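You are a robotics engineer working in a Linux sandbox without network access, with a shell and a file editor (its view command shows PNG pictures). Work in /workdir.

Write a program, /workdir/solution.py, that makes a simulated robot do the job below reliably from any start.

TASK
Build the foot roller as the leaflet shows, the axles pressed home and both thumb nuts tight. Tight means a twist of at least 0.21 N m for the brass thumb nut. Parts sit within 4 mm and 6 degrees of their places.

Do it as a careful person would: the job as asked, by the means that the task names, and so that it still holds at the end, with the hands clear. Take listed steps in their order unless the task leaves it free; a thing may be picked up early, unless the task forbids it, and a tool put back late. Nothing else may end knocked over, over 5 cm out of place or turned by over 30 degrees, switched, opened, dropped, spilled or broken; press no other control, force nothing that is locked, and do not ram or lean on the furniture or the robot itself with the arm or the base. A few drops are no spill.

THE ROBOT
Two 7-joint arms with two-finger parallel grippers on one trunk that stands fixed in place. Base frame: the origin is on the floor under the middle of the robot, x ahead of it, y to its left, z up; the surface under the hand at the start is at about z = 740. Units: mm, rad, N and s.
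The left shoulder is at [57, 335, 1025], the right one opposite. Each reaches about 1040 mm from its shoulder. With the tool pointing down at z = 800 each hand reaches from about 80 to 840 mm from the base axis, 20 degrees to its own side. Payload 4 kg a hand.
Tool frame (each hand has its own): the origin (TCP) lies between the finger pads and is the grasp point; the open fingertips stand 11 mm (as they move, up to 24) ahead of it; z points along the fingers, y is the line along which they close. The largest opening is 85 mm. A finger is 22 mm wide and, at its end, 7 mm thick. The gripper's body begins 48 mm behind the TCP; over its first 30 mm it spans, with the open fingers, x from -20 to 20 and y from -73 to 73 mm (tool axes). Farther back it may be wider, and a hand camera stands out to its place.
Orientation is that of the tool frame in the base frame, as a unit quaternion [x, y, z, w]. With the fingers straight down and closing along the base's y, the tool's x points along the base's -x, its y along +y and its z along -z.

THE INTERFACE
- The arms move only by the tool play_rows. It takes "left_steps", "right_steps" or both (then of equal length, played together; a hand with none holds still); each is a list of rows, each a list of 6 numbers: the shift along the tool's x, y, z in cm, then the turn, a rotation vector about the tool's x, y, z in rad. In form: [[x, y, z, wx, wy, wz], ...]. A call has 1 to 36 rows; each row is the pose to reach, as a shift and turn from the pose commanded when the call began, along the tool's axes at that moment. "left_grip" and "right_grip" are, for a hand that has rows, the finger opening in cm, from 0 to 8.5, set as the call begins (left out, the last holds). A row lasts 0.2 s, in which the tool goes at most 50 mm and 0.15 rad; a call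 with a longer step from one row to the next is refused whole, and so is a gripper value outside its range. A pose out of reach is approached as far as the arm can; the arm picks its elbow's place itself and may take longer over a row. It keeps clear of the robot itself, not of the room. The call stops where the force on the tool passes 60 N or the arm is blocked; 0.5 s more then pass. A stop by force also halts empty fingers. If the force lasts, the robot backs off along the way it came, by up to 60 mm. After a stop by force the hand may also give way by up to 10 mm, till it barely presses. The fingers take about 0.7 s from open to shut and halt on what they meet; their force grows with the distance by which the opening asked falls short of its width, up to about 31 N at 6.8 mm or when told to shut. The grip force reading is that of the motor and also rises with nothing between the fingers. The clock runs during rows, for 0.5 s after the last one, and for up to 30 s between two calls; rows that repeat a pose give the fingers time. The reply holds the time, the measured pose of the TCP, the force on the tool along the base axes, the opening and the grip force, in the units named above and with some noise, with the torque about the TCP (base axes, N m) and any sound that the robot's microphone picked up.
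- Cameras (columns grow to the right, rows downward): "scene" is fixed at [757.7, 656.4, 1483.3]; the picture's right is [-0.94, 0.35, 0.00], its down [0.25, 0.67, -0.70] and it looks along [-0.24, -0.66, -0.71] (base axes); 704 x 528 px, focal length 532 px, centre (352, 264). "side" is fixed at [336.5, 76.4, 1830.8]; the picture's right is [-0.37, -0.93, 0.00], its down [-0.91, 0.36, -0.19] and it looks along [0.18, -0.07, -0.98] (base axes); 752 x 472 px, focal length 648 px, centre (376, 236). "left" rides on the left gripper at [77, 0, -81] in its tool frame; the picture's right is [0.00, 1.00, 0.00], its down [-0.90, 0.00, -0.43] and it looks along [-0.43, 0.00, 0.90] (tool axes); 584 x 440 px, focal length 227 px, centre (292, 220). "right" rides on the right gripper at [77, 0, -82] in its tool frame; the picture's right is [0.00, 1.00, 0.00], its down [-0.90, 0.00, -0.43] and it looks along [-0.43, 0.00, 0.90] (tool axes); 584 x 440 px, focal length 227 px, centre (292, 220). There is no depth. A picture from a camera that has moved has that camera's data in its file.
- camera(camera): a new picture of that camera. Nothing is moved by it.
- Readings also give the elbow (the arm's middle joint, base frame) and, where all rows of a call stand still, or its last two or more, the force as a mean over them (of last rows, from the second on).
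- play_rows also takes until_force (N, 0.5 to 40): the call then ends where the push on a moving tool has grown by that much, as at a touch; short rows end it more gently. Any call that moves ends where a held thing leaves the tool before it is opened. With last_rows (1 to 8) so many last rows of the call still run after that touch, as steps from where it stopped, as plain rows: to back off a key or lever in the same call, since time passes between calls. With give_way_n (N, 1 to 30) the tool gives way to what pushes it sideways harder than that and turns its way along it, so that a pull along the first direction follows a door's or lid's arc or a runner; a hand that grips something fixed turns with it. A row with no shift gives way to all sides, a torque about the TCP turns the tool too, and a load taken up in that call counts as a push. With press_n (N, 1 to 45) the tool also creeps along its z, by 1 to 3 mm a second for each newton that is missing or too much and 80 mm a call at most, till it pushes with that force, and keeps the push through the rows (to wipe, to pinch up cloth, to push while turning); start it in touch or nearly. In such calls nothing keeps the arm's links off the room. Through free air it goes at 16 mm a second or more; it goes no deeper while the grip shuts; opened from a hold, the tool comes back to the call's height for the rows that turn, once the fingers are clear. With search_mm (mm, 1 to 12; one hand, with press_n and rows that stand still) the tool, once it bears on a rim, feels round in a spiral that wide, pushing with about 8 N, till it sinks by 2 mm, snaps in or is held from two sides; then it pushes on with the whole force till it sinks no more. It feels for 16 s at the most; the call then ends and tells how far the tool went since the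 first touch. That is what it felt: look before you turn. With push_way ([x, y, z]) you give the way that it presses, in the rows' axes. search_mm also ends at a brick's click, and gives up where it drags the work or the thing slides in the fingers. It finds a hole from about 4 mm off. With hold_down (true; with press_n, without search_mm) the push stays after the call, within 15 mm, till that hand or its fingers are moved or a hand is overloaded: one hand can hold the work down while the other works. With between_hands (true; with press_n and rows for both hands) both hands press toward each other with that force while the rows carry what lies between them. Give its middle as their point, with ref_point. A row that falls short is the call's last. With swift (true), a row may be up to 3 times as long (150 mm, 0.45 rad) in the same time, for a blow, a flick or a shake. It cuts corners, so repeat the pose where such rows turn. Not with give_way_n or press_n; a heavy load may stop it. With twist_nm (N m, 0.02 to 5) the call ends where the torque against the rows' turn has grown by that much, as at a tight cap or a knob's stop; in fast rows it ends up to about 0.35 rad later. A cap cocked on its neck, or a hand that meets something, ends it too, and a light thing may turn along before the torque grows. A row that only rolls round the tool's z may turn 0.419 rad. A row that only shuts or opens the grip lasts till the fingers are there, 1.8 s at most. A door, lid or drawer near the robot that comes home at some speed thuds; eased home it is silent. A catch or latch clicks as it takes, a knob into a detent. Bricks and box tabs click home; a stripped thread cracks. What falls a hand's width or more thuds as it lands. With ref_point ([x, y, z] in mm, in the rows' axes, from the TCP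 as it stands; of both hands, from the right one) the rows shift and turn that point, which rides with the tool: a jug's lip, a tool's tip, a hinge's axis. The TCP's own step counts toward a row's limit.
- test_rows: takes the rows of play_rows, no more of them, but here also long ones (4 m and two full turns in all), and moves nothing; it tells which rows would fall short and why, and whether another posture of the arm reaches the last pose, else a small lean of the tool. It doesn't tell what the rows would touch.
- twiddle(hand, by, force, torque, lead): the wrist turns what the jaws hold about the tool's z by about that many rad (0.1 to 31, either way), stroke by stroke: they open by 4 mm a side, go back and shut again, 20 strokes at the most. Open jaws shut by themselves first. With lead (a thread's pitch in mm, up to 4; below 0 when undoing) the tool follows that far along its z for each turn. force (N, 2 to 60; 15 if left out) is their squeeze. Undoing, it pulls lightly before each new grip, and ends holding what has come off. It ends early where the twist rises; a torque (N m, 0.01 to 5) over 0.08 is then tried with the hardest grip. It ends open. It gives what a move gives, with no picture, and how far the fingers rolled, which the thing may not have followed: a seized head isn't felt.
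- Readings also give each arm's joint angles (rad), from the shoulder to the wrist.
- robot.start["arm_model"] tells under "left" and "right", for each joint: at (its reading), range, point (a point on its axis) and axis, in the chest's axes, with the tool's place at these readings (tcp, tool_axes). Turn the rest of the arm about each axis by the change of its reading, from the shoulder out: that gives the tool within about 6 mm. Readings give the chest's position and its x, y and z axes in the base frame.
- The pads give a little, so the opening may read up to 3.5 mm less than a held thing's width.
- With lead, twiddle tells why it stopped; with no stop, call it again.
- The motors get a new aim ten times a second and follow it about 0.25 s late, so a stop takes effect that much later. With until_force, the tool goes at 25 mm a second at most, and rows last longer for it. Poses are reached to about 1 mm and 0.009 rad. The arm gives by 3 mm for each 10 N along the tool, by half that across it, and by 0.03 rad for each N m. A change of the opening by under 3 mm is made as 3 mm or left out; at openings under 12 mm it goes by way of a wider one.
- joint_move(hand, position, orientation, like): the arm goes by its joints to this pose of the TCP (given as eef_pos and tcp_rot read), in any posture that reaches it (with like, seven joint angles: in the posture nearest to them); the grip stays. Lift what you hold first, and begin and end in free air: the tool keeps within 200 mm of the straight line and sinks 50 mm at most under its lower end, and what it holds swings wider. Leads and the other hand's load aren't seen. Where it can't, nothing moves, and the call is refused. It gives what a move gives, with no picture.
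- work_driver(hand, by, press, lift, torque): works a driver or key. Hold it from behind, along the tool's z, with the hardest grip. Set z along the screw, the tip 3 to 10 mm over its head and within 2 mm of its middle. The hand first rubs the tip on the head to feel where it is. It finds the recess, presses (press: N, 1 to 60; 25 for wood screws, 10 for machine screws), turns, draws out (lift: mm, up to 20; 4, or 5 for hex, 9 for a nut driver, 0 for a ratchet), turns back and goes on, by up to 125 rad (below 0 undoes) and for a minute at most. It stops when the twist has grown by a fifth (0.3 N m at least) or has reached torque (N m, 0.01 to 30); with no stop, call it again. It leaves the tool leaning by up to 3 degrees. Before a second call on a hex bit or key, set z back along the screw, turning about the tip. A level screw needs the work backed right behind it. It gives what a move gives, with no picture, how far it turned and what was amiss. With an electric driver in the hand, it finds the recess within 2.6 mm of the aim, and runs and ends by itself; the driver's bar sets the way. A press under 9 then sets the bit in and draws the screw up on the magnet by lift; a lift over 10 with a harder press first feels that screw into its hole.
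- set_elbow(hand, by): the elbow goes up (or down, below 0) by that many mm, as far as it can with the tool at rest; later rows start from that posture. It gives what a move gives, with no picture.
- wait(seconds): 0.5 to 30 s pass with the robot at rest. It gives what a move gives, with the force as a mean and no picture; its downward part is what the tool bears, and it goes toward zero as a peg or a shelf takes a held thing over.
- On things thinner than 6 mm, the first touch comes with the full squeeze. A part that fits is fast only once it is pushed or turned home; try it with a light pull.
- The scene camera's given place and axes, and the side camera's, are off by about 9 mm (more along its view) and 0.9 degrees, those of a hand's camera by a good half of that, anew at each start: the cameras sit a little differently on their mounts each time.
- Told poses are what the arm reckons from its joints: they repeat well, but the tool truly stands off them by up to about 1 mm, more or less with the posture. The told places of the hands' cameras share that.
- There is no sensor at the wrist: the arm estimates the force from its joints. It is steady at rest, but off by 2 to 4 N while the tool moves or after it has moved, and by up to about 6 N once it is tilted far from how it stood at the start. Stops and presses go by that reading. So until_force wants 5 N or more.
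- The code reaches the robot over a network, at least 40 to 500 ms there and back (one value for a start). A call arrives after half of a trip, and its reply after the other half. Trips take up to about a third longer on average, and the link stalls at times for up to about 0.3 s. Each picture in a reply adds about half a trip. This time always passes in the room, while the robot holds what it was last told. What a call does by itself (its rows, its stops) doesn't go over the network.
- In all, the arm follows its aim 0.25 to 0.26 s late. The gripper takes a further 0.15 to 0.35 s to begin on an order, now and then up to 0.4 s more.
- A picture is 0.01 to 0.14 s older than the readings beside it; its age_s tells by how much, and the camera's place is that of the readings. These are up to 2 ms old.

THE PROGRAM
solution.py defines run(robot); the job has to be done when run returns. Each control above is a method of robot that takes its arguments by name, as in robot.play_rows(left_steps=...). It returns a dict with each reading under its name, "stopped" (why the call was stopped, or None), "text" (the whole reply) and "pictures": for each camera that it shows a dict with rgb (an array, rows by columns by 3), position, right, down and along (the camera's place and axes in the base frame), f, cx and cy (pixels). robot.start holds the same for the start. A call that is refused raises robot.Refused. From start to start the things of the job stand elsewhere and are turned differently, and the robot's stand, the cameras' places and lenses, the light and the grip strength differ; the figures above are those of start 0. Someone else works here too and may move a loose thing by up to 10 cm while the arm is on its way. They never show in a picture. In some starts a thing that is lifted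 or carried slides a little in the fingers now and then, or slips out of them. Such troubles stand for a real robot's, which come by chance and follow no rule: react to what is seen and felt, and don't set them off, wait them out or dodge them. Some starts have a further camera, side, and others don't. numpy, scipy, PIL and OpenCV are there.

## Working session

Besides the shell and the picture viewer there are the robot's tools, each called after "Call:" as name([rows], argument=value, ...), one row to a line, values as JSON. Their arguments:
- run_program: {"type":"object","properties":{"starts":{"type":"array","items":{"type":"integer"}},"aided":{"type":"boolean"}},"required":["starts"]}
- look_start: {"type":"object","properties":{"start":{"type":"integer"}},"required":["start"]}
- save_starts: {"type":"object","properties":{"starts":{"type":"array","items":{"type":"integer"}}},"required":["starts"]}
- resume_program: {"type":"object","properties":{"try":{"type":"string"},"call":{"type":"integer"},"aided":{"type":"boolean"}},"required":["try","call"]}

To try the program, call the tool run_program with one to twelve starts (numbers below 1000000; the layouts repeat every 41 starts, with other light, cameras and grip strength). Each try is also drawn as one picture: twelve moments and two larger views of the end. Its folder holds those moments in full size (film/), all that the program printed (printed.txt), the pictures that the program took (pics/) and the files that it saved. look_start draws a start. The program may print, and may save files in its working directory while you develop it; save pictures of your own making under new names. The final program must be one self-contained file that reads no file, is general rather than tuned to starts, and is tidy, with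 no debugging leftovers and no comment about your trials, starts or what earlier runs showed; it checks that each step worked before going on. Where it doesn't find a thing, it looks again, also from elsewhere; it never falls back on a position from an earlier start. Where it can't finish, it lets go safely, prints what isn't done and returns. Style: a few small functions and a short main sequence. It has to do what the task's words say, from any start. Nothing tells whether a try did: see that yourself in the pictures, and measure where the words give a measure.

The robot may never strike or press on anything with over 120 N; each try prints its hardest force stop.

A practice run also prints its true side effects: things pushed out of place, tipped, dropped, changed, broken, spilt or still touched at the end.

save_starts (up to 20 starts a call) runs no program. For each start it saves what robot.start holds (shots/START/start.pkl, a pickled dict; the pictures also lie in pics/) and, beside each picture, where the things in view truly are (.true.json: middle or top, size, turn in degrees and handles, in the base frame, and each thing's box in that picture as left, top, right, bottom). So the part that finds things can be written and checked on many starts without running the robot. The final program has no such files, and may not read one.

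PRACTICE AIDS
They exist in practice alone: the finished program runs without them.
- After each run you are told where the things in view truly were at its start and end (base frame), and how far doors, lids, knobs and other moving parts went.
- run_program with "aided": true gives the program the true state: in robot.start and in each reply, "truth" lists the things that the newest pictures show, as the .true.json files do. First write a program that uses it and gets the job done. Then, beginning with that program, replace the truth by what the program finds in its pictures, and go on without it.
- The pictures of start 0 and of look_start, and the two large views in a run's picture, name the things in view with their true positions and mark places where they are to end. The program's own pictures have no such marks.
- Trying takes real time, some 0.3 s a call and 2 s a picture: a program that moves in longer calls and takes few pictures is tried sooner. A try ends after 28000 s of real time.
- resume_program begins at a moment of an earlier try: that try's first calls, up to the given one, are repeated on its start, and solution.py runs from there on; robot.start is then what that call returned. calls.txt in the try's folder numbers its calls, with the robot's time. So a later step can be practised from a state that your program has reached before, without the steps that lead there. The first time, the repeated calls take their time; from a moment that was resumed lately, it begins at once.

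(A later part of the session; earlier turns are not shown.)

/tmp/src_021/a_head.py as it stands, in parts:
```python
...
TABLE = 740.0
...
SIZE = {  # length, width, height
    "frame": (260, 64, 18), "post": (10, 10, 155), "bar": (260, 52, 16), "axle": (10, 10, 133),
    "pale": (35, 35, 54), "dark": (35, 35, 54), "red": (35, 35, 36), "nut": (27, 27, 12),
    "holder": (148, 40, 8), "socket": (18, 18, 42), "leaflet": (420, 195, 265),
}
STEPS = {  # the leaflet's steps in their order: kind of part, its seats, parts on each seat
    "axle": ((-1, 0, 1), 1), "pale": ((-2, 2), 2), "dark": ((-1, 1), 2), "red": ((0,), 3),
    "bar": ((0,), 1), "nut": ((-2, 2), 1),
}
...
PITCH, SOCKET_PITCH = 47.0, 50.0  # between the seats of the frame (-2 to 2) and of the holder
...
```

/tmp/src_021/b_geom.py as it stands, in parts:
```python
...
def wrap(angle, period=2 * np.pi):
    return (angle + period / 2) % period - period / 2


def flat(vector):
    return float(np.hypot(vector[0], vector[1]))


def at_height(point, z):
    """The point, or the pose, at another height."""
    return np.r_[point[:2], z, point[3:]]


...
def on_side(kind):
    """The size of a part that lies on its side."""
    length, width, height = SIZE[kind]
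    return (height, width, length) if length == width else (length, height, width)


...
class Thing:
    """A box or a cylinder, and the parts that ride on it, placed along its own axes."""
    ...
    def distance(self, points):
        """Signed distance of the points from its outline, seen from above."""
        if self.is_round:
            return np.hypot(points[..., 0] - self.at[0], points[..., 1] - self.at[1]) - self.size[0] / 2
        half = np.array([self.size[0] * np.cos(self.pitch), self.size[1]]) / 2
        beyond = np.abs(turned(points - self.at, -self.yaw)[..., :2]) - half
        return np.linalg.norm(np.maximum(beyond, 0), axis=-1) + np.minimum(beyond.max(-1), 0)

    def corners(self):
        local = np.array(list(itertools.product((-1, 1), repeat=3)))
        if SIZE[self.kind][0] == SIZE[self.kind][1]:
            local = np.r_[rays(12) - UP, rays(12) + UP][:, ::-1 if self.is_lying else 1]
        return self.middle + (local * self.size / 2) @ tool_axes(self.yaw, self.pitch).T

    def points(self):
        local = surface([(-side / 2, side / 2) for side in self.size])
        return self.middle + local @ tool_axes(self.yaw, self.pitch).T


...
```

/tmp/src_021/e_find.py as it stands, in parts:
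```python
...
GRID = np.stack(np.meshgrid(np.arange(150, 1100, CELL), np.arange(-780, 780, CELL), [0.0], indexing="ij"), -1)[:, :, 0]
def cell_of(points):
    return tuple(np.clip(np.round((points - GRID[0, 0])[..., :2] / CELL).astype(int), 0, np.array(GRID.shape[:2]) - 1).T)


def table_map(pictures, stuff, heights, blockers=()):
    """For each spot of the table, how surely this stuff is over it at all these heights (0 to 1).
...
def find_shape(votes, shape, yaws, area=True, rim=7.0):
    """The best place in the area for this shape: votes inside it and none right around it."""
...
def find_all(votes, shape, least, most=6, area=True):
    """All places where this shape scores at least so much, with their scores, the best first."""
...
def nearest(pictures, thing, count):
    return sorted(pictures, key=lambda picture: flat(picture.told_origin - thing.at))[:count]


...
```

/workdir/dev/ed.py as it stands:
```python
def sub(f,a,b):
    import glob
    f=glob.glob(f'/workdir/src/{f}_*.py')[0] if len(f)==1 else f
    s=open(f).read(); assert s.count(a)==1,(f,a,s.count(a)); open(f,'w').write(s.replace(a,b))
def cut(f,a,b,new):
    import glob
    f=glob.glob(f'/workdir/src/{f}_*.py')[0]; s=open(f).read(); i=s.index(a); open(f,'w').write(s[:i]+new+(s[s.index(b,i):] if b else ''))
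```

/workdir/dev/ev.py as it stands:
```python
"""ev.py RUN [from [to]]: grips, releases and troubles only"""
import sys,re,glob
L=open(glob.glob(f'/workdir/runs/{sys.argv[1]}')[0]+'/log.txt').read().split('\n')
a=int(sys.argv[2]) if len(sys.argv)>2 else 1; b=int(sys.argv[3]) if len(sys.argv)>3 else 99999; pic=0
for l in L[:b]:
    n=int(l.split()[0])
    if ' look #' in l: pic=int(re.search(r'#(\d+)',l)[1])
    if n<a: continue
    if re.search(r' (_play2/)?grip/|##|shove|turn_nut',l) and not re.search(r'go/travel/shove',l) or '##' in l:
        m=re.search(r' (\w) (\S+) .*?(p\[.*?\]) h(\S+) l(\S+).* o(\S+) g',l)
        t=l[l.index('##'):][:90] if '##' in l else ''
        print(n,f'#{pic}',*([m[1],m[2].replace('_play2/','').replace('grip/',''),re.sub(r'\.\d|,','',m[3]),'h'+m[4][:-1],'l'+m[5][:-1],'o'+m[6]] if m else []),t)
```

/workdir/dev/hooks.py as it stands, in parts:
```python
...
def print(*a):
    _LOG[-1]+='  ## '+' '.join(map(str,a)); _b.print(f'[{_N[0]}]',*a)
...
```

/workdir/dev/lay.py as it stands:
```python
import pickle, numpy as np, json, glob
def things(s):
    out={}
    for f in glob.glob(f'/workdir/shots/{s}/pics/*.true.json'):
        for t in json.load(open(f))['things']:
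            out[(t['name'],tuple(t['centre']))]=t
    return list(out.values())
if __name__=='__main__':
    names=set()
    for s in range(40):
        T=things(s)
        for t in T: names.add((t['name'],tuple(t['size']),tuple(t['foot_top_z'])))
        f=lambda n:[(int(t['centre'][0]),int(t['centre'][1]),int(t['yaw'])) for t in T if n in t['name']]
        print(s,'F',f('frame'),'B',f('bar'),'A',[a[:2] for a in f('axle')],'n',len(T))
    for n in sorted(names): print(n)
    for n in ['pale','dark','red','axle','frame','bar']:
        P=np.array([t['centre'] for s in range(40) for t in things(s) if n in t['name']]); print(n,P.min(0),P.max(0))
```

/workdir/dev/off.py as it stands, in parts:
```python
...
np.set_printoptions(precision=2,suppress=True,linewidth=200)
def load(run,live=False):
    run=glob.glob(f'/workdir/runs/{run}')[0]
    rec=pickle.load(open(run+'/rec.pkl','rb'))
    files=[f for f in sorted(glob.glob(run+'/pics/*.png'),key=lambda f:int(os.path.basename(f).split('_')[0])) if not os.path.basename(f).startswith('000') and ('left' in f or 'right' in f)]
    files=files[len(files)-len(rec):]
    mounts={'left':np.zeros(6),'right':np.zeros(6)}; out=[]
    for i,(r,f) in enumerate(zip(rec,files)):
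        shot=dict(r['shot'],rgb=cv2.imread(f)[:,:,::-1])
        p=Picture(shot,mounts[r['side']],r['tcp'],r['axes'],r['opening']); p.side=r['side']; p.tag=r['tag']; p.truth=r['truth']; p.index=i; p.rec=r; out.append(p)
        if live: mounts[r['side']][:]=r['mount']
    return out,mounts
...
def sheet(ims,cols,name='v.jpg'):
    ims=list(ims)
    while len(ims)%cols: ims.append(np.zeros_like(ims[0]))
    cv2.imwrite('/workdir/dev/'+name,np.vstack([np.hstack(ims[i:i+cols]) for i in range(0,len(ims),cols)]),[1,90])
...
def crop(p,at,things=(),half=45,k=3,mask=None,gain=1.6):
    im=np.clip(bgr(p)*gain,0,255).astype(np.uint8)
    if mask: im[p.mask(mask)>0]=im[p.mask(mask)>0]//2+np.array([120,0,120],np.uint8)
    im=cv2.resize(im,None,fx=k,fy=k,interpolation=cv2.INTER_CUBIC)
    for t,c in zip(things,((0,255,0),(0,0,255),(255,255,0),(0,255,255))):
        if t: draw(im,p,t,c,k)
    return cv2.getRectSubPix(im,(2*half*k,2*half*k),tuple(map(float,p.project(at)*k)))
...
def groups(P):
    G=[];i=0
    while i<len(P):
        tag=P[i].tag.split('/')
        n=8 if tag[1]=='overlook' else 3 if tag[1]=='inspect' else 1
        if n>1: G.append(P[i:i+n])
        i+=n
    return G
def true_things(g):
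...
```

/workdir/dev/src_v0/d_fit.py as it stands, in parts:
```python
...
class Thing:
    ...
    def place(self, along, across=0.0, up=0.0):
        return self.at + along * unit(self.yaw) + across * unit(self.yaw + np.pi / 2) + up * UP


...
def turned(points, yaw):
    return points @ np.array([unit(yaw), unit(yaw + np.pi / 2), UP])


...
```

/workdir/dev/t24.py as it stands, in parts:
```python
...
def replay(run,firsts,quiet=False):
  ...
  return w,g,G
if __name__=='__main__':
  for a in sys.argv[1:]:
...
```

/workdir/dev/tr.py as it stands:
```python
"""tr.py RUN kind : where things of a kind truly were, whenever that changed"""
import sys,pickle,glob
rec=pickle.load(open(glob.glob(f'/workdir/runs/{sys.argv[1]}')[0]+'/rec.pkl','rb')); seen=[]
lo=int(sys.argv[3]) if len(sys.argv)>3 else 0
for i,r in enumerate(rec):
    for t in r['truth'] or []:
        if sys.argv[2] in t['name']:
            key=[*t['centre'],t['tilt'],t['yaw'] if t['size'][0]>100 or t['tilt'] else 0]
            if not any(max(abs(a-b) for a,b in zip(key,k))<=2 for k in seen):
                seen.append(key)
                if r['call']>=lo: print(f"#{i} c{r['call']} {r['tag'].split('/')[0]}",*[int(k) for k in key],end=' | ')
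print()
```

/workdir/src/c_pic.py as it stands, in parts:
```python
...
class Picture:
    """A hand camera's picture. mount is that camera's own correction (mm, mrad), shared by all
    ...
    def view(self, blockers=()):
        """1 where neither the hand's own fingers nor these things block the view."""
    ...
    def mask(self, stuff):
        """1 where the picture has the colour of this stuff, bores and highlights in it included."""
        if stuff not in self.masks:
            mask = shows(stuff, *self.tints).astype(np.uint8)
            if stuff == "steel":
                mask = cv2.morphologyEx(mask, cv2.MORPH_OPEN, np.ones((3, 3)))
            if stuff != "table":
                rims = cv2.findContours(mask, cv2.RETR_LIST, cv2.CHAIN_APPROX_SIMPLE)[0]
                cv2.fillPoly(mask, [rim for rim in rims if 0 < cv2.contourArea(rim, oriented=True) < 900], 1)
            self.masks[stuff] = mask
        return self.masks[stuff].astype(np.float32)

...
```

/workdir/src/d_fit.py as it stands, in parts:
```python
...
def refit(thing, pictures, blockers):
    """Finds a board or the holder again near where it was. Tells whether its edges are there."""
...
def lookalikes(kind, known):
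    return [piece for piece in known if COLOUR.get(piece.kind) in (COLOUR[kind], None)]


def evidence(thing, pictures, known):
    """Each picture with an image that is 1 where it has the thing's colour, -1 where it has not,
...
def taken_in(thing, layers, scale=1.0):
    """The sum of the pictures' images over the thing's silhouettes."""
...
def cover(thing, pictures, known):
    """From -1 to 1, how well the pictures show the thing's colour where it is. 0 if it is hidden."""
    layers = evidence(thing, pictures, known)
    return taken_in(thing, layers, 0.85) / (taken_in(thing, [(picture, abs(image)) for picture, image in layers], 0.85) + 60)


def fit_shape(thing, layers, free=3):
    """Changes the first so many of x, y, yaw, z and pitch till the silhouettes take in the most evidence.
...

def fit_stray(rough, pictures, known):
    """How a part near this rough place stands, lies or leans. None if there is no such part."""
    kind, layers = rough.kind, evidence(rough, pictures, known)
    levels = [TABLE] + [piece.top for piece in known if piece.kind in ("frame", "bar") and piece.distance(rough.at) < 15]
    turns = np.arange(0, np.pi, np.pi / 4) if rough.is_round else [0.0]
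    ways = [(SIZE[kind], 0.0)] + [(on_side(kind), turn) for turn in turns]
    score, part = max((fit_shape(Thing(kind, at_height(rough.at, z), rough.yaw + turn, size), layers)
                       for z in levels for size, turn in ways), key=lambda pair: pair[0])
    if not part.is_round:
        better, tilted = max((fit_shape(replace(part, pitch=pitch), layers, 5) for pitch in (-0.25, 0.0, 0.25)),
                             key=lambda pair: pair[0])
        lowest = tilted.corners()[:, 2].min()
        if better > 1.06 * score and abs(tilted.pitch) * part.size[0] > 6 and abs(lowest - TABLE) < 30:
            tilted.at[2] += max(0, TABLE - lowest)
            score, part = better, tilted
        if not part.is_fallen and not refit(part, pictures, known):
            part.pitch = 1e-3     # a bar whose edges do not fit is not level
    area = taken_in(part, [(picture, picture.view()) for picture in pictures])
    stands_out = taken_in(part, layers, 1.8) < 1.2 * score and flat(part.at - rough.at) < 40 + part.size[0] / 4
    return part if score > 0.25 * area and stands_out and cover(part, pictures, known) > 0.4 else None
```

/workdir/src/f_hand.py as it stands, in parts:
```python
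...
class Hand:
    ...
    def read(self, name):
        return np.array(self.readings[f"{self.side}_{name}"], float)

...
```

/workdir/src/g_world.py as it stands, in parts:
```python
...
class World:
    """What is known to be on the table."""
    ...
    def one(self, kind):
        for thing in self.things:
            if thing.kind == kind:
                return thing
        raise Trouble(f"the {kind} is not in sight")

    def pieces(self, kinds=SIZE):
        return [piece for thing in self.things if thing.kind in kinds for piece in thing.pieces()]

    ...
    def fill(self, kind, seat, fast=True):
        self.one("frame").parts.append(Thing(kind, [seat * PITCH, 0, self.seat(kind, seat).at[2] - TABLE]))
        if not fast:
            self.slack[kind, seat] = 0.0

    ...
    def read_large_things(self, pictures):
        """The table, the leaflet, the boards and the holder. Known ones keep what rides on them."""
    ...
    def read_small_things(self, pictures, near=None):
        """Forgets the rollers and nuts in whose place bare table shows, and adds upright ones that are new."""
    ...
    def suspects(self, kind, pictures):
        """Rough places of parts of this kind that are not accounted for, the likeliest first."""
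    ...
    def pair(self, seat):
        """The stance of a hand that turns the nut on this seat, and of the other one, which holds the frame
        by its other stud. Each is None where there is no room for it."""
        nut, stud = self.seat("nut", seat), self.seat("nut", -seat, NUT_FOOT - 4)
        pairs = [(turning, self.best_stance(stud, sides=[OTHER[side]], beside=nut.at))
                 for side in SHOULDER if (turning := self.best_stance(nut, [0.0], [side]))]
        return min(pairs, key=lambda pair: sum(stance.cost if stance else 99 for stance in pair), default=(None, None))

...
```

```bash
cd /workdir && export OMP_NUM_THREADS=1; ls runs/021_start16/pics | wc -l; cat > dev/t25.py <<'E'
"""tops of standing axles in overviews"""
import sys; sys.path.insert(0,'/workdir/dev')
from off import *
import off
ims=[]
for run in sys.argv[1:]:
    P,m=load(run,True); g=groups(P)[0]; T=[t for t in true_things(g) if t.kind=='axle']
    t=T[1]; top=at_height(t.at,t.top)
    for p in nearest(g,t,3):
        ims.append(np.vstack([crop(p,top,half=16,k=3,gain=1.3),crop(p,top,half=16,k=3,mask='steel',gain=1.3)]))
    v=table_map(g,'steel',[139]); print(run,[round(float(v[cell_of(t.at)]),2) for t in T])
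sheet(ims,12)
E
python3 dev/t25.py 021_start{2,10,17,22,37,9,16,24,27,29,30,31} 020_start{1,13,28,38}
```

```text
758
021_start2 [1.0, 1.0, 1.0]
021_start10 [1.0, 1.0, 1.0]
021_start17 [1.0, 1.0, 1.0]
021_start22 [1.0, 1.0, 1.0]
021_start37 [1.0, 1.0, 1.0]
021_start9 [1.0, 1.0, 1.0]
021_start16 [1.0, 1.0, 1.0]
021_start24 [0.95, 1.0, 1.0]
021_start27 [1.0, 1.0, 1.0]
021_start29 [1.0, 1.0, 1.0]
021_start30 [1.0, 1.0, 1.0]
021_start31 [1.0, 1.0, 1.0]
020_start1 [1.0, 1.0, 1.0]
020_start13 [1.0, 1.0, 1.0]
020_start28 [1.0, 1.0, 1.0]
020_start38 [1.0, 0.98, 1.0]
```

View /workdir/dev/v.jpg

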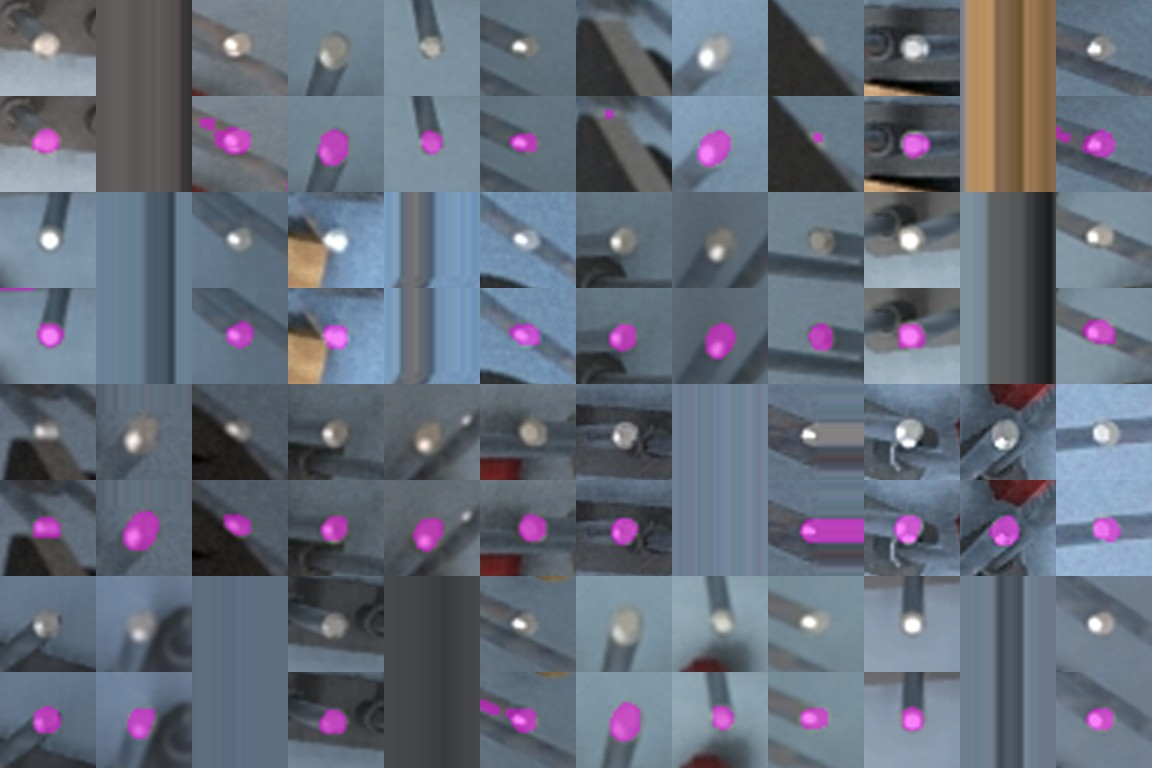

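```bash
cd /workdir && export OMP_NUM_THREADS=1; cat > dev/t25.py <<'E'
"""tops of standing axles in overviews"""
import sys; sys.path.insert(0,'/workdir/dev')
from off import *
for run in sys.argv[1:]:
    P,m=load(run,True); S=[g for g in groups(P) if len(g)==8]; w=World(); w.read_large_things(S[0])
    for g in S[:3]:
        TT=true_things(g); T=[t for t in TT if t.kind=='axle' and t.raw['tilt']%180<10]; fr=[t for t in TT if t.kind=='frame'][0]
        area=w.inside>0
        for q in w.pieces({'leaflet'})+fr.pieces()[1:]: area=area&(q.distance(GRID)>8)
        V={f:table_map(g,'steel',[f+133]) for f in (0,6,12,18)}; out=[]
        for t in T:
            s,f,a=max(((*find_shape(V[f],Thing('axle',[0,0,0]),[0.],t.distance(GRID)<8),f) for f in V),key=lambda r:r[0]); f,a=a,f
            out.append(f"{s:.2f}/{f-(t.at[2]-TABLE):.0f}/{flat(a.at-t.at):.1f}"); area=area&(t.distance(GRID)>8)
        s,a,f=max(((*find_shape(V[f],Thing('axle',[0,0,0]),[0.],area),f) for f in V),key=lambda r:r[0])
        print(run[4:],g[0].index,*out,f'FALSE {s:.2f}',a.at[:2] if s>.5 else '',flush=True)
E
(python3 dev/t25.py 021_start{2,10,17,22,37,9} > /tmp/a.txt & python3 dev/t25.py 021_start{16,24,27,29,30,31} > /tmp/b.txt; wait); cat /tmp/a.txt /tmp/b.txt
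```

```text
start2 0 0.92/0/1.4 0.92/-6/2.0 0.95/0/1.0 FALSE 0.71 [840. -45.]
start2 73 0.97/12/4.0 0.90/-6/2.2 0.93/-0/2.0 FALSE 0.84 [ 768. -201.]
start2 91 0.97/12/4.0 0.91/-0/1.4 0.94/-0/2.0 FALSE 0.84 [ 768. -201.]
start16 0 0.93/0/1.0 0.86/-6/1.4 0.92/0/2.2 FALSE 0.94 [360. 684.]
start16 21 0.85/0/2.0 0.84/-6/1.0 FALSE 0.85 [732. 435.]
start16 37 0.89/-0/2.0 0.85/-6/1.0 FALSE 0.84 [495. 585.]
start24 0 0.81/-6/2.2 0.83/-6/1.4 0.92/-6/1.0 FALSE 0.72 [330. 462.]
start24 18 0.95/-6/2.2 0.97/-6/2.2 FALSE 0.82 [735. 327.]
start24 31 0.96/-6/2.2 0.99/-6/2.0 FALSE 0.84 [525. 516.]
start27 0 0.97/6/3.6 0.99/12/9.2 0.87/0/1.4 FALSE 0.85 [ 303. -477.]
start27 24 0.89/-6/3.2 0.79/-6/1.4 FALSE 0.84 [ 657. -339.]
start27 43 0.83/-0/1.0 0.91/-6/1.0 FALSE 1.00 [831. 399.]
start29 0 0.89/-6/1.0 0.91/0/1.4 0.92/0/0.0 FALSE 0.74 [693. 672.]
start29 28 0.86/-0/4.2 0.90/-0/2.2 0.88/-0/2.2 FALSE 0.88 [348. 636.]
start29 52 0.00/-6/1061.2 0.96/-0/4.5 0.90/-6/1.4 FALSE 0.76 [357. 561.]
start30 0 0.98/0/1.0 0.96/0/0.0 0.95/-6/2.2 FALSE 0.79 [ 405. -273.]
start30 21 1.00/-6/2.0 0.82/-6/1.0 FALSE 0.86 [798. 474.]
start30 41 0.91/12/10.4 0.94/12/9.5 FALSE 0.86 [ 468. -519.]
start31 0 0.92/0/2.2 0.88/0/1.0 0.78/0/2.8 FALSE 0.83 [507. 630.]
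start31 33 0.86/-6/2.2 0.92/-0/2.2 0.85/-6/1.0 FALSE 0.82 [507. 585.]
start31 49 0.00/-6/1093.1 0.95/-0/2.2 0.86/-6/1.0 FALSE 0.93 [381. 585.]
```

```bash
cd /workdir && export OMP_NUM_THREADS=1; free -g | head -2; python3 - <<'E'
s=open('dev/off.py').read()
s=s.replace("""        shot=dict(r['shot'],rgb=cv2.imread(f)[:,:,::-1])
        p=Picture(shot,mounts[r['side']],r['tcp'],r['axes'],r['opening']); p.side""","""        shot=dict(r['shot'],rgb=0)
        p=Lazy(shot,mounts[r['side']],r['tcp'],r['axes'],r['opening']); del p.rgb; p.file=f; p.side""")
s=s.replace("def load(run","""class Lazy(Picture):
    @cached_property
    def rgb(s): return np.asarray(cv2.imread(s.file)[:,:,::-1],np.float32)
    def free(s):
        for k in ('rgb','tints','bare'): s.__dict__.pop(k,None)
        s.masks={}
def load(run""")
open('dev/off.py','w').write(s)
E
cat > dev/t25.py <<'E'
"""tops of standing axles in overviews + close views"""
import sys; sys.path.insert(0,'/workdir/dev')
from off import *
for run in sys.argv[1:]:
    P,m=load(run,True); G=groups(P); w=World(); w.read_large_things(G[0])
    for g,c in [(a,b) for a,b in zip(G,G[1:]) if len(a)==8 and len(b)==3][:3]:
        mid=(c[0].tcp+c[2].tcp)/2
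        TT=true_things(g+c); T=[t for t in TT if t.kind=='axle' and t.raw['tilt']%180<10]; fr=[t for t in TT if t.kind=='frame'][0]
        area=(w.inside>0)&(np.linalg.norm((GRID-mid)[...,:2],axis=-1)<150)
        for q in fr.pieces()[1:]: area=area&(q.distance(GRID)>8)
        V={f:sum(table_map([p],'steel',[f+133]) for p in c+nearest(g,Thing('axle',mid),4)) for f in (0,6,12,18)}; out=[]
        for t in T:
            area=area&(t.distance(GRID)>8)
            if flat(t.at-mid)>140: continue
            s,a,f=max(((*find_shape(V[f],Thing('axle',[0,0,0]),[0.],t.distance(GRID)<8),f) for f in V),key=lambda r:r[0])
            out.append(f"{s:.1f}/{f-(t.at[2]-TABLE):.0f}/{flat(a.at-t.at):.1f}@{flat(t.at-mid):.0f}")
        s,a,f=max(((*find_shape(V[f],Thing('axle',[0,0,0]),[0.],area),f) for f in V),key=lambda r:r[0])
        print(run[4:],g[0].index,*out,f'FALSE {s:.2f}',a.at[:2] if s>1.5 else '',flush=True)
        for p in g+c: p.free()
E
(python3 dev/t25.py 021_start{2,10,17,22,37,9} > /tmp/a.txt & python3 dev/t25.py 021_start{16,24,27,29,30,31} > /tmp/b.txt; wait); cat /tmp/a.txt /tmp/b.txt
```

```text
               total        used        free      shared  buff/cache   available
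Mem:               3           0           2           0           0           3
start2 73 2.9/-0/2.0@127 FALSE 1.47 
start2 91 2.6/-0/1.0@120 3.9/-0/1.4@100 3.6/-0/2.0@99 FALSE 1.25 
start2 104 3.5/-0/1.0@117 4.2/-0/1.4@98 3.3/-0/2.0@99 FALSE 1.37 
start10 63 4.2/-0/2.0@68 4.8/-0/1.0@24 4.6/-0/1.0@33 FALSE 1.08 
start10 79 4.3/-0/2.0@68 4.8/-0/1.0@24 4.7/-0/1.0@33 FALSE 1.07 
start10 95 4.3/-0/2.0@67 4.7/-0/1.0@24 4.7/-0/1.0@34 FALSE 1.07 
start17 0 FALSE 1.45 
start17 24 4.0/-0/2.0@83 FALSE 2.39 [ 561. -222.]
start17 43 4.5/-6/1.0@63 FALSE 1.40 
start22 24 FALSE 1.65 [447. 549.]
start22 45 FALSE 1.58 [549. 624.]
start22 64 4.0/-6/2.0@134 3.6/-0/1.4@100 FALSE 1.37 
start9 24 FALSE 1.02 
start9 51 FALSE 0.92 
start9 69 FALSE 1.27 
start16 21 FALSE 0.87 
start16 37 FALSE 1.39 
start16 50 FALSE 1.41 
start24 18 3.6/-6/2.2@131 3.2/-6/2.2@128 FALSE 1.69 [ 636. -183.]
start24 31 3.2/-6/2.2@136 2.7/0/1.0@135 FALSE 1.41 
start24 56 FALSE 1.36 
start27 0 FALSE 1.43 
start27 24 3.2/0/1.0@29 FALSE 1.38 
start27 43 4.3/-0/1.0@111 FALSE 1.28 
start29 28 FALSE 1.13 
start29 52 FALSE 1.30 
start29 70 FALSE 1.34 
start30 21 2.8/0/1.0@110 2.6/-0/1.0@133 FALSE 1.40 
start30 41 2.3/-6/0.0@134 FALSE 1.39 
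start30 54 FALSE 1.81 [ 450. -204.]
start31 33 FALSE 1.08 
start31 49 FALSE 1.65 [342.  18.]
start31 76 3.8/-6/1.0@52 4.6/-0/1.4@23 4.1/-6/2.2@53 FALSE 1.53 [726. 297.]
```

```bash
cd /workdir && export OMP_NUM_THREADS=1; python3 dev/tr.py 021_start22 axle 90 | cut -c1-300; python3 dev/tr.py 021_start30 axle 70| cut -c1-700; python3 dev/tr.py 021_start31 pale 120| cut -c1-600; python3 dev/ev.py 021_start31 125 420; python3 dev/ev.py 021_start30 70 460; python3 dev/tr.py 021_start17 axle 80 | cut -c1-200; python3 dev/tr.py 021_start24 axle 55 | cut -c1-300;python3 dev/tr.py 021_start27 axle 80 | cut -c1-300; python3 dev/ev.py 021_start24 55 150;
```

```text
#24 c96 look_from 718 -190 754 98 90 | #64 c205 look_from 681 -131 745 90 99 | #129 c407 look_from 680 -133 745 90 55 | #193 c596 pick 756 -172 745 90 57 | #194 c606 look_from 693 -141 745 90 57 | #324 c1012 look_from 680 -133 745 90 58 | 
#21 c79 look_from 620 -331 745 90 107 | #40 c132 mount 708 -232 845 0 0 | #41 c142 look_from 709 -231 813 0 0 | #54 c184 look_from 533 -275 745 90 16 | #67 c225 look_from 535 -279 745 90 16 | #106 c342 look_from 534 -277 745 90 -166 | #119 c381 look_from 529 -280 745 90 -167 | #158 c496 look_from 535 -280 745 90 -168 | #223 c695 look_from 534 -278 745 90 -171 | #275 c853 look_from 535 -273 745 90 7 | #327 c1012 look_from 534 -275 745 90 4 | #340 c1053 look_from 535 -276 745 90 -177 | 
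#33 c133 look_from 399 371 783 0 0 | #48 c169 pick 329 501 767 0 0 | #70 c226 mount 610 137 839 0 0 | #74 c239 mount 796 132 941 0 0 | #75 c246 mount 798 131 785 0 0 | #130 c377 mount 803 130 958 0 0 | #131 c386 mount 801 130 839 0 0 | #131 c386 mount 614 137 785 0 0 | #131 c386 mount 614 137 839 0 0 | #131 c386 mount 802 129 785 0 0 | #174 c557 look_from 668 133 839 0 0 | #174 c557 look_from 481 143 785 0 0 | #174 c557 look_from 480 143 839 0 0 | #174 c557 look_from 669 132 785 0 0 | #221 c710 pick 482 146 785 0 0 | #221 c710 pick 481 146 839 0 0 | #228 c738 mount 670 129 839 0 0 | #228 c738 
126 #31 l pick p[340 436 794] h0.33 l0.00 o34.4 
129 #32 l go/travel/mount p[399 372 857] h0.19 l0.00 o34.4 ## PRACTICE DROP pale [399. 372. 803.]
130 #32 l go/travel/mount p[417 346 857] h0.19 l0.00 o43.2 ## Trouble: the pale slipped out of the left hand.
169 #48 ## Trouble: the pale is not where it was.
215 #67 l pick p[613 224 795] h-0.71 l0.00 o34.7 
224 #69 l let_go/mount p[609 137 869] h-0.86 l0.00 o46.8 
233 #72 l pick p[333 501 798] h0.28 l-0.44 o34.7 
244 #74 l let_go/mount p[792 131 861] h-2.89 l-0.45 o46.8 
246 #75 ## Trouble: no such part is in sight.
281 #89 ## Trouble: no such part is in sight.
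320 #106 ## Trouble: no such part is in sight.
372 #128 l pick p[395 364 797] h1.16 l0.29 o34.4 
384 #130 l let_go/mount p[795 130 871] h-0.26 l0.30 o45.5 
393 #133 l pick p[517 -0 794] h-0.63 l-0.00 o35.3 
403 #135 l let_go/mount p[661 134 833] h-0.05 l0.00 o48.1 
412 #138 l pick p[471 508 795] h0.39 l0.00 o34.4 
72 #19 r pick p[681 -419 871] h-0.13 l0.14 o9.9 
75 #20 r go/travel/mount p[695 -317 928] h0.02 l0.14 o9.9 ## PRACTICE DROP axle [ 698. -318.  802.]
76 #20 r go/travel/mount p[695 -312 959] h0.02 l0.14 o18.3 ## Trouble: the axle slipped out of the right hand.
127 #38 r pick p[685 -369 871] h-0.05 l0.15 o9.9 
138 #40 r let_go/mount p[707 -230 870] h-0.37 l0.15 o22.4 ## Trouble: no such part is in sight.
174 #53 r pick p[563 -346 765] h0.27 l0.00 o9.7 
181 #53 r let_go/put_down/set_aside p[517 -218 765] h-1.29 l0.00 o21.6 
215 #66 r pick p[533 -271 765] h-1.29 l-0.00 o9.7 
222 #66 r let_go/put_down/set_aside p[534 -275 765] h-1.29 l-0.00 o21.6 
257 #79 r pick p[533 -276 765] h-1.31 l-0.00 o9.7 
263 #79 r let_go/put_down/set_aside p[534 -276 765] h-1.31 l-0.00 o21.6 
297 #92 r pick p[534 -275 765] h-1.32 l-0.00 o9.7 
302 #92 r let_go/put_down/set_aside p[534 -275 765] h-1.31 l0.00 o21.6 
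338 #105 r pick p[533 -275 768] h-1.33 l0.29 o9.7 
339 #105 r rise/go/travel p[534 -274 873] h-1.33 l0.29 o0.0 ## Trouble: the axle slipped out of the right hand.
373 #118 r pick p[534 -274 765] h-1.34 l-0.00 o9.9 
378 #118 r let_go/put_down/set_aside p[534 -275 765] h-1.34 l-0.00 o22.4 
414 #131 r pick p[528 -276 765] h-1.36 l-0.00 o9.7 
419 #131 r let_go/put_down/set_aside p[534 -276 765] h-1.36 l-0.00 o21.6 
453 #144 ## Trouble: the axle is not where it was.
#24 c84 look_from 535 -166 762 91 65 | #43 c136 look_from 655 -202 745 90 159 | #61 c179 pick 578 -409 813 1 168 | #62 c183 mount 581 -195 844 0 0 | #63 c193 pick 583 -195 813 0 0 | #65 c206 look_from
#18 c63 look_from 551 -231 745 90 -123 | #30 c94 pick 649 -242 813 1 -175 | #50 c145 mount 624 -100 844 0 0 | #51 c155 pick 625 -101 813 0 0 | #52 c159 pick 649 -242 813 1 171 | #53 c163 mount 579 -106 844 0 0 | #54 c173 pick 580 -106 813 0 0 | #56 c185 look_from 534 -224 745 90 -33 | #69 c225 look_
#24 c86 look_from 634 -436 745 90 139 | #40 c127 mount 580 -202 845 0 0 | #41 c137 pick 582 -202 813 0 0 | #43 c150 look_from 630 -346 745 90 -131 | #72 c242 look_from 630 -349 745 90 -131 | #84 c273 pick 678 -430 745 90 -137 | #98 c315 look_from 680 -398 745 90 -138 | 
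56 #16 r pick p[655 -293 870] h0.07 l0.00 o9.9 
59 #17 r go/travel/mount p[620 -275 927] h0.12 l0.00 o9.9 ## PRACTICE DROP axle [ 621. -275.  803.]
60 #17 r go/travel/mount p[595 -261 927] h0.12 l0.00 o17.6 ## Trouble: the axle slipped out of the right hand.
93 #29 r pick p[651 -241 871] h0.15 l0.00 o9.9 
95 #30 r rise/go/travel p[651 -241 927] h0.15 l0.01 o0.0 ## Trouble: the axle slipped out of the right hand.
140 #48 r pick p[645 -191 869] h0.23 l0.00 o9.9 
```

```bash
cd /workdir && export OMP_NUM_THREADS=1; cat > /tmp/x.py <<'E'
import sys; sys.path.insert(0,'/workdir/dev')
from t24 import *
ims=[]
for run,first,at in (('021_start22',24,(718,-190,754)),('021_start30',21,(620,-331,745)),('021_start16',141,(588,222,745))):
    w,g,G=replay(run,[first]); w.things=[t for t in w.things if t.kind!='axle']; at=np.array(at,float)
    votes=table_map(g,'steel',[5],lookalikes('axle',w.pieces())); shape=Thing('axle',np.zeros(3),size=on_side('axle'))
    print([(round(s,2),t.at[:2]) for s,t in find_all(votes,shape,.05,6,w.inside>5)])
    ims.append(cv2.resize(cv2.cvtColor((votes*255*(.3+.7*(w.inside>5))).astype(np.uint8),cv2.COLOR_GRAY2BGR)[::-1,::-1],(480,300)))
    ims[-1]=np.hstack([ims[-1]]+[np.vstack([cv2.resize(crop(p,at,half=60,gain=1.3,mask=k),(150,150)) for k in (None,'steel')]) for p in nearest(g,Thing('axle',at),4)])
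sheet(ims,1)
E
python3 /tmp/x.py
```

```text
start22 24 bar1.00 MISS axle: [618 645 740]->None [ 726 -195  740]c->axle[ 713 -191  755]y9Lp-0.12 take=True TRUE axle[718.0, -190.0, 754.0]t98
[(0.45, array([618., 645.])), (0.34, array([ 726., -195.])), (0.23, array([ 588., -588.])), (0.21, array([ 411., -582.])), (0.16, array([492., 645.])), (0.15, array([ 942., -582.]))]
start30 21 bar1.00 MISS axle: [ 618 -333  740]c->None [ 636 -744  740]->None [ 510 -735  740]->None TRUE axle[620.0, -331.0, 745.0]t90
[(0.67, array([ 618., -333.])), (0.46, array([ 636., -744.])), (0.39, array([ 510., -735.])), (0.34, array([660., 492.])), (0.22, array([516., 501.])), (0.21, array([ 432., -729.]))]
start16 141 bar1.00 MISS axle: [582 207 740]c->axle[582 204 749]y76Lp0.06 take=True TRUE axle[583.0, 207.0, 745.0]t90
[(0.91, array([582., 207.])), (0.7, array([543., 747.])), (0.32, array([351., 726.])), (0.13, array([ 915., -456.])), (0.13, array([327., 702.])), (0.21, array([330., 687.]))]
```

View /workdir/dev/v.jpg

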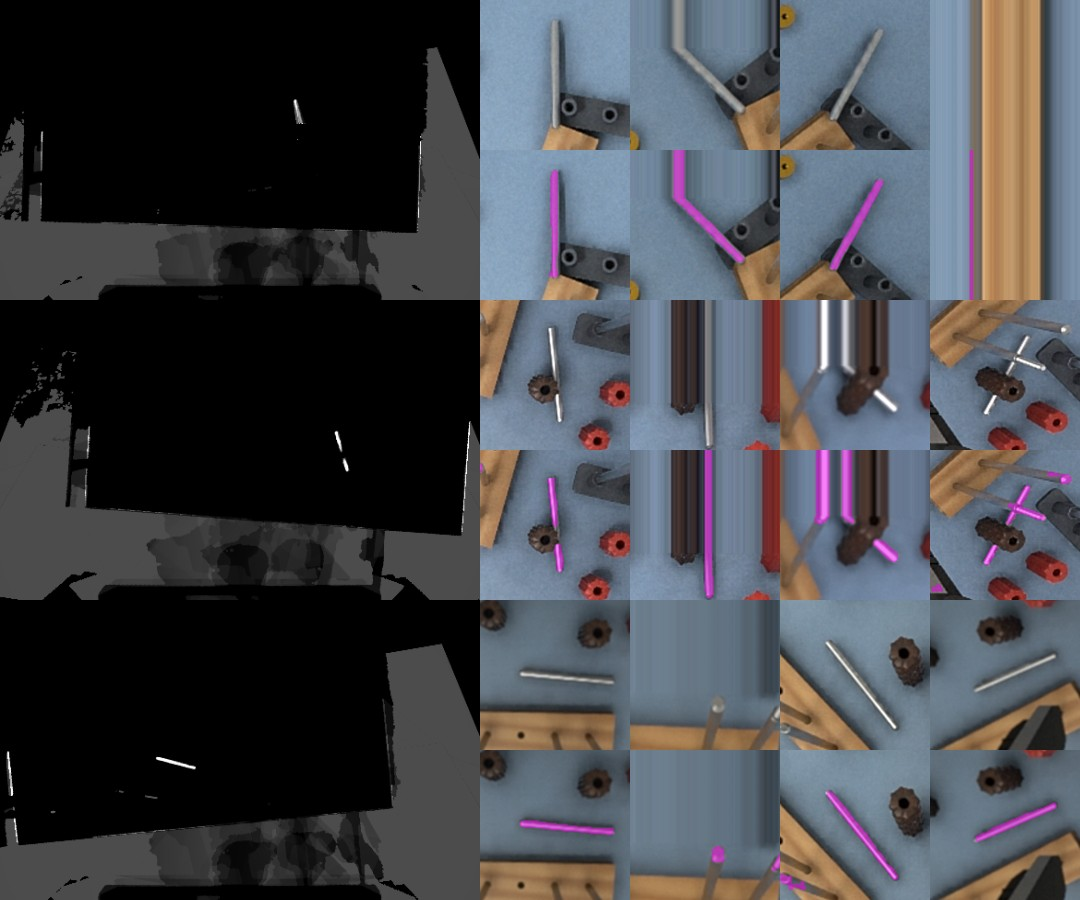

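```bash
cd /workdir && export OMP_NUM_THREADS=1; cat > dev/t26.py <<'E'
"""t26.py RUN.. : fit_stray metrics on every distinct true stray"""
import sys; sys.path.insert(0,'/workdir/dev')
import off
from off import *
from t24 import desc
src=open('/workdir/src/d_fit.py').read(); src=src[src.index('def fit_stray'):]
i=src.rindex('    return '); exec(src[:i]+"    M[:]=[part,score/area,taken_in(part,layers,1.8)/score,cover(part,pictures,known)]\n"+src[i:],off.__dict__); off.M=M=[]
def world_at(G,g):
    w=World(); w.read_large_things(G[0])
    T=true_things(g); fr=[t for t in T if t.kind=='frame'][0]; f=w.one('frame'); f.at,f.yaw=fr.at,f.yaw+wrap(fr.yaw-f.yaw,np.pi)
    for t in T:
        for s in STEPS.get(t.kind,[[]])[0]:
            if flat(t.at-f.place(s*PITCH))<5 and (t.raw['tilt']+10)%180<20: w.fill(t.kind,s)
    h=w.one('holder'); h.parts=[q for q in h.parts if q.kind!='axle' or any(t.kind=='axle' and flat(t.at-h.place(*q.at))<8 for t in T)]
    w.read_large_things(g); w.read_small_things(g); return w,T
if __name__=='__main__':
  for run in sys.argv[1:]:
    P,m=load(run,True); G=groups(P); done=[]
    for k,g in enumerate(G):
        if len(g)!=8: continue
        odd=[t for t in true_things(g) if 10<t.raw['tilt']<170 and t.kind!='bar']
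        if not odd or len(done)>5 or any(flat(odd[0].at-d)<12 for d in done): continue
        t=odd[0]; done.append(t.at); w,T=world_at(G,g); R=w.suspects(t.kind,g)
        n=[i for i,r in enumerate(R) if flat(r.at-t.at)<50]; C=list(itertools.takewhile(lambda q:len(q)==3,G[k+1:]))
        if not n or not C: print(run[4:],g[0].index,t.kind,'NO SUSPECT' if C else 'no close'); continue
        c=min(C,key=lambda q:flat((q[0].tcp+q[2].tcp)/2-t.at)); w.read_small_things(c,R[n[0]].at); ok=off.fit_stray(R[n[0]],c,w.pieces()); p=M[0]
        d=turned(p.middle-t.raw['centre'],-p.yaw)
        print(run[9:],g[0].index,t.kind,f"rank{n[0]} {'ok' if ok else 'REJ'} err{d.round().astype(int)} p{p.pitch:.2f}/{np.radians(t.raw['tilt']-90):.2f} area{M[1]:.2f} halo{M[2]:.2f} cov{M[3]:.2f}",flush=True)
        for q in g+c: q.free()
E
(timeout 560 python3 dev/t26.py 021_start{2,10,17,22,37} > /tmp/a.txt 2>&1 & timeout 560 python3 dev/t26.py 021_start{16,24,27,29,30} > /tmp/b.txt 2>&1; wait); cat /tmp/a.txt /tmp/b.txt
```

```text
2 73 red rank0 ok err[3 0 0] p0.00/0.00 area0.72 halo-0.72 cov0.96
2 91 red rank0 ok err[ 0 -1  0] p0.00/0.00 area0.76 halo-1.86 cov0.97
10 63 dark rank0 ok err[-1  1  0] p0.00/0.00 area0.70 halo-2.18 cov0.98
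10 79 dark rank0 ok err[-1  0  0] p0.00/0.00 area0.70 halo-2.18 cov0.98
10 95 dark rank0 ok err[-2 -1  0] p0.00/0.00 area0.68 halo-2.08 cov0.95
10 215 dark rank0 ok err[ 2 -1  0] p0.00/0.00 area0.70 halo-1.93 cov0.97
10 228 dark rank0 ok err[0 2 0] p0.00/0.00 area0.78 halo-0.93 cov0.97
10 241 dark rank0 ok err[ 0 -1  4] p0.14/0.00 area0.69 halo-2.21 cov0.93
17 24 axle rank0 ok err[ 3 -1  1] p0.00/0.02 area0.41 halo-3.44 cov0.63
17 43 axle rank0 ok err[-1  0  0] p0.00/0.00 area0.61 halo-2.33 cov0.83
17 65 axle rank0 ok err[0 0 0] p0.00/0.00 area0.57 halo-2.56 cov0.80
22 24 axle rank1 ok err[-3  0  0] p-0.12/0.14 area0.28 halo-2.31 cov0.53
22 64 axle rank0 ok err[-2 -1  0] p0.00/0.00 area0.43 halo-3.36 cov0.63
22 194 axle rank0 ok err[0 0 0] p0.00/0.00 area0.42 halo-3.79 cov0.65
16 21 axle rank0 ok err[2 1 0] p0.00/0.00 area0.47 halo-2.18 cov0.67
16 37 axle rank0 ok err[1 0 0] p0.00/0.00 area0.36 halo-4.37 cov0.55
16 76 axle rank0 ok err[-2  1  0] p0.00/0.00 area0.27 halo-6.62 cov0.47
16 141 axle rank0 ok err[-3  0  4] p0.06/0.00 area0.30 halo-5.83 cov0.47
16 180 axle rank0 ok err[-2  1  3] p0.05/0.00 area0.32 halo-5.55 cov0.52
24 18 axle rank0 ok err[ 0 -1  0] p0.00/0.00 area0.41 halo-2.59 cov0.65
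24 56 axle rank0 ok err[ 0 -1  0] p0.00/0.00 area0.45 halo-2.42 cov0.69
24 264 axle rank0 ok err[-1 -2  0] p0.00/0.00 area0.42 halo-3.00 cov0.65
27 24 axle rank0 ok err[0 1 0] p0.00/0.00 area0.51 halo-1.57 cov0.73
27 43 axle rank0 ok err[-2  0  0] p0.00/0.00 area0.53 halo-2.48 cov0.75
27 85 axle rank0 ok err[1 0 0] p0.00/0.00 area0.49 halo-2.91 cov0.69
27 98 axle rank0 ok err[2 0 0] p0.00/0.00 area0.53 halo-2.59 cov0.75
29 28 pale rank0 ok err[1 0 4] p-0.13/0.00 area0.61 halo-2.56 cov0.91
29 70 pale rank0 ok err[-2  0  0] p0.00/0.00 area0.63 halo-2.28 cov0.92
29 83 pale rank0 ok err[3 0 0] p0.00/0.00 area0.63 halo-2.28 cov0.92
30 21 axle rank0 REJ err[-3  1  0] p0.00/0.00 area0.23 halo-5.92 cov0.44
30 54 axle rank0 ok err[-1  0  0] p0.00/0.00 area0.45 halo-3.26 cov0.68
```

```bash
cd /workdir && export OMP_NUM_THREADS=1; python3 - <<'E'
import sys; sys.path.insert(0,'dev')
from ed import *
sub('c','''                mask = cv2.morphologyEx(mask, cv2.MORPH_OPEN, np.ones((3, 3)))
''','''                mask = cv2.dilate(cv2.erode(mask, np.ones((3, 3))), cv2.getStructuringElement(cv2.MORPH_ELLIPSE, (5, 5)))
''')
cut('d','def fit_stray',None,'''def fit_stray(rough, pictures, known):
    """How a part near this rough place stands, lies or leans on something. None if there is no such part."""
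    kind, layers = rough.kind, evidence(rough, pictures, known)
    levels = [TABLE] + [piece.top for piece in known if piece.kind in ("frame", "bar") and piece.distance(rough.at) < 15]
    turns = np.arange(0, np.pi, np.pi / 4) if rough.is_round else [0.0]
    ways = [(SIZE[kind], 0.0)] + [(on_side(kind), turn) for turn in turns]
    score, part = max((fit_shape(Thing(kind, at_height(rough.at, z), rough.yaw + turn, size), layers)
                       for z in levels for size, turn in ways), key=lambda pair: pair[0])
    area = taken_in(part, [(picture, picture.view()) for picture in pictures])
    if not part.is_round and any(piece.distance(part.points()).min() < 5 for piece in known):
        better, tilted = max((fit_shape(replace(part, pitch=pitch), layers, 5) for pitch in (-0.25, 0.0, 0.25)),
                             key=lambda pair: pair[0])
        lowest = tilted.corners()[:, 2].min()
        if better > score + 0.06 * area and abs(tilted.pitch) * part.size[0] > 6 and abs(lowest - TABLE) < 30:
            tilted.at[2] += max(0, TABLE - lowest)
            score, part = better, tilted
    if kind == "bar" and not part.is_fallen and not refit(part, pictures, known):
        part.pitch = 1e-3         # its edges do not fit, so it is not level
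    stands_out = taken_in(part, layers, 1.8) < 1.2 * score and flat(part.at - rough.at) < 40 + part.size[0] / 4
    return part if score > 0.2 * area and stands_out and cover(part, pictures, known) > 0.35 else None


''')
E
(timeout 560 python3 dev/t26.py 021_start{17,22} 015_start{9,10,12} > /tmp/a.txt 2>&1 & timeout 560 python3 dev/t26.py 021_start{16,24,29,30} > /tmp/b.txt 2>&1; wait); cat /tmp/a.txt /tmp/b.txt
```

```text
17 24 axle rank0 ok err[ 2 -1  1] p0.00/0.02 area0.67 halo-1.59 cov0.83
17 43 axle rank0 ok err[-1  0  0] p0.00/0.00 area0.84 halo-1.33 cov0.95
17 65 axle rank0 ok err[0 0 0] p0.00/0.00 area0.80 halo-1.46 cov0.94
22 24 axle rank1 ok err[-3  0  2] p-0.14/0.14 area0.51 halo-0.84 cov0.91
22 64 axle rank0 ok err[-1  0  0] p0.00/0.00 area0.74 halo-1.38 cov0.87
22 194 axle rank0 ok err[1 0 0] p0.00/0.00 area0.69 halo-1.88 cov0.85
9 24 axle rank0 ok err[22  0  4] p-0.11/0.05 area0.50 halo0.16 cov0.82
<string>:20: RuntimeWarning: invalid value encountered in scalar divide
10 21 axle rank0 REJ err[-5  0 44] p0.00/0.00 areanan halonan cov0.00
12 18 axle rank0 ok err[0 0 0] p0.00/0.00 area0.72 halo-1.69 cov0.87
12 91 axle rank0 ok err[-1  0  0] p0.00/0.00 area0.76 halo-1.52 cov0.88
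16 21 axle rank0 ok err[0 1 0] p0.00/0.00 area0.77 halo-0.80 cov0.90
16 37 axle rank0 ok err[1 1 0] p0.00/0.00 area0.66 halo-1.79 cov0.80
16 76 axle rank0 ok err[-1  1  0] p0.00/0.00 area0.60 halo-2.35 cov0.78
16 141 axle rank0 ok err[0 1 0] p0.00/0.00 area0.63 halo-2.18 cov0.81
16 180 axle rank0 ok err[0 1 0] p0.00/0.00 area0.63 halo-2.21 cov0.79
24 18 axle rank0 ok err[-1 -2  0] p0.00/0.00 area0.71 halo-0.99 cov0.88
24 56 axle rank0 ok err[ 1 -1  0] p0.00/0.00 area0.74 halo-1.02 cov0.89
24 264 axle rank0 ok err[-1 -2  0] p0.00/0.00 area0.72 halo-1.30 cov0.88
29 28 pale rank0 ok err[3 0 0] p0.00/0.00 area0.59 halo-2.55 cov0.92
29 70 pale rank0 ok err[-2  0  0] p0.00/0.00 area0.63 halo-2.28 cov0.92
29 83 pale rank0 ok err[3 0 0] p0.00/0.00 area0.63 halo-2.28 cov0.92
30 21 axle rank0 ok err[-1  1  0] p0.00/0.00 area0.51 halo-2.07 cov0.70
30 54 axle rank0 ok err[0 0 0] p0.00/0.00 area0.75 halo-1.49 cov0.90
```

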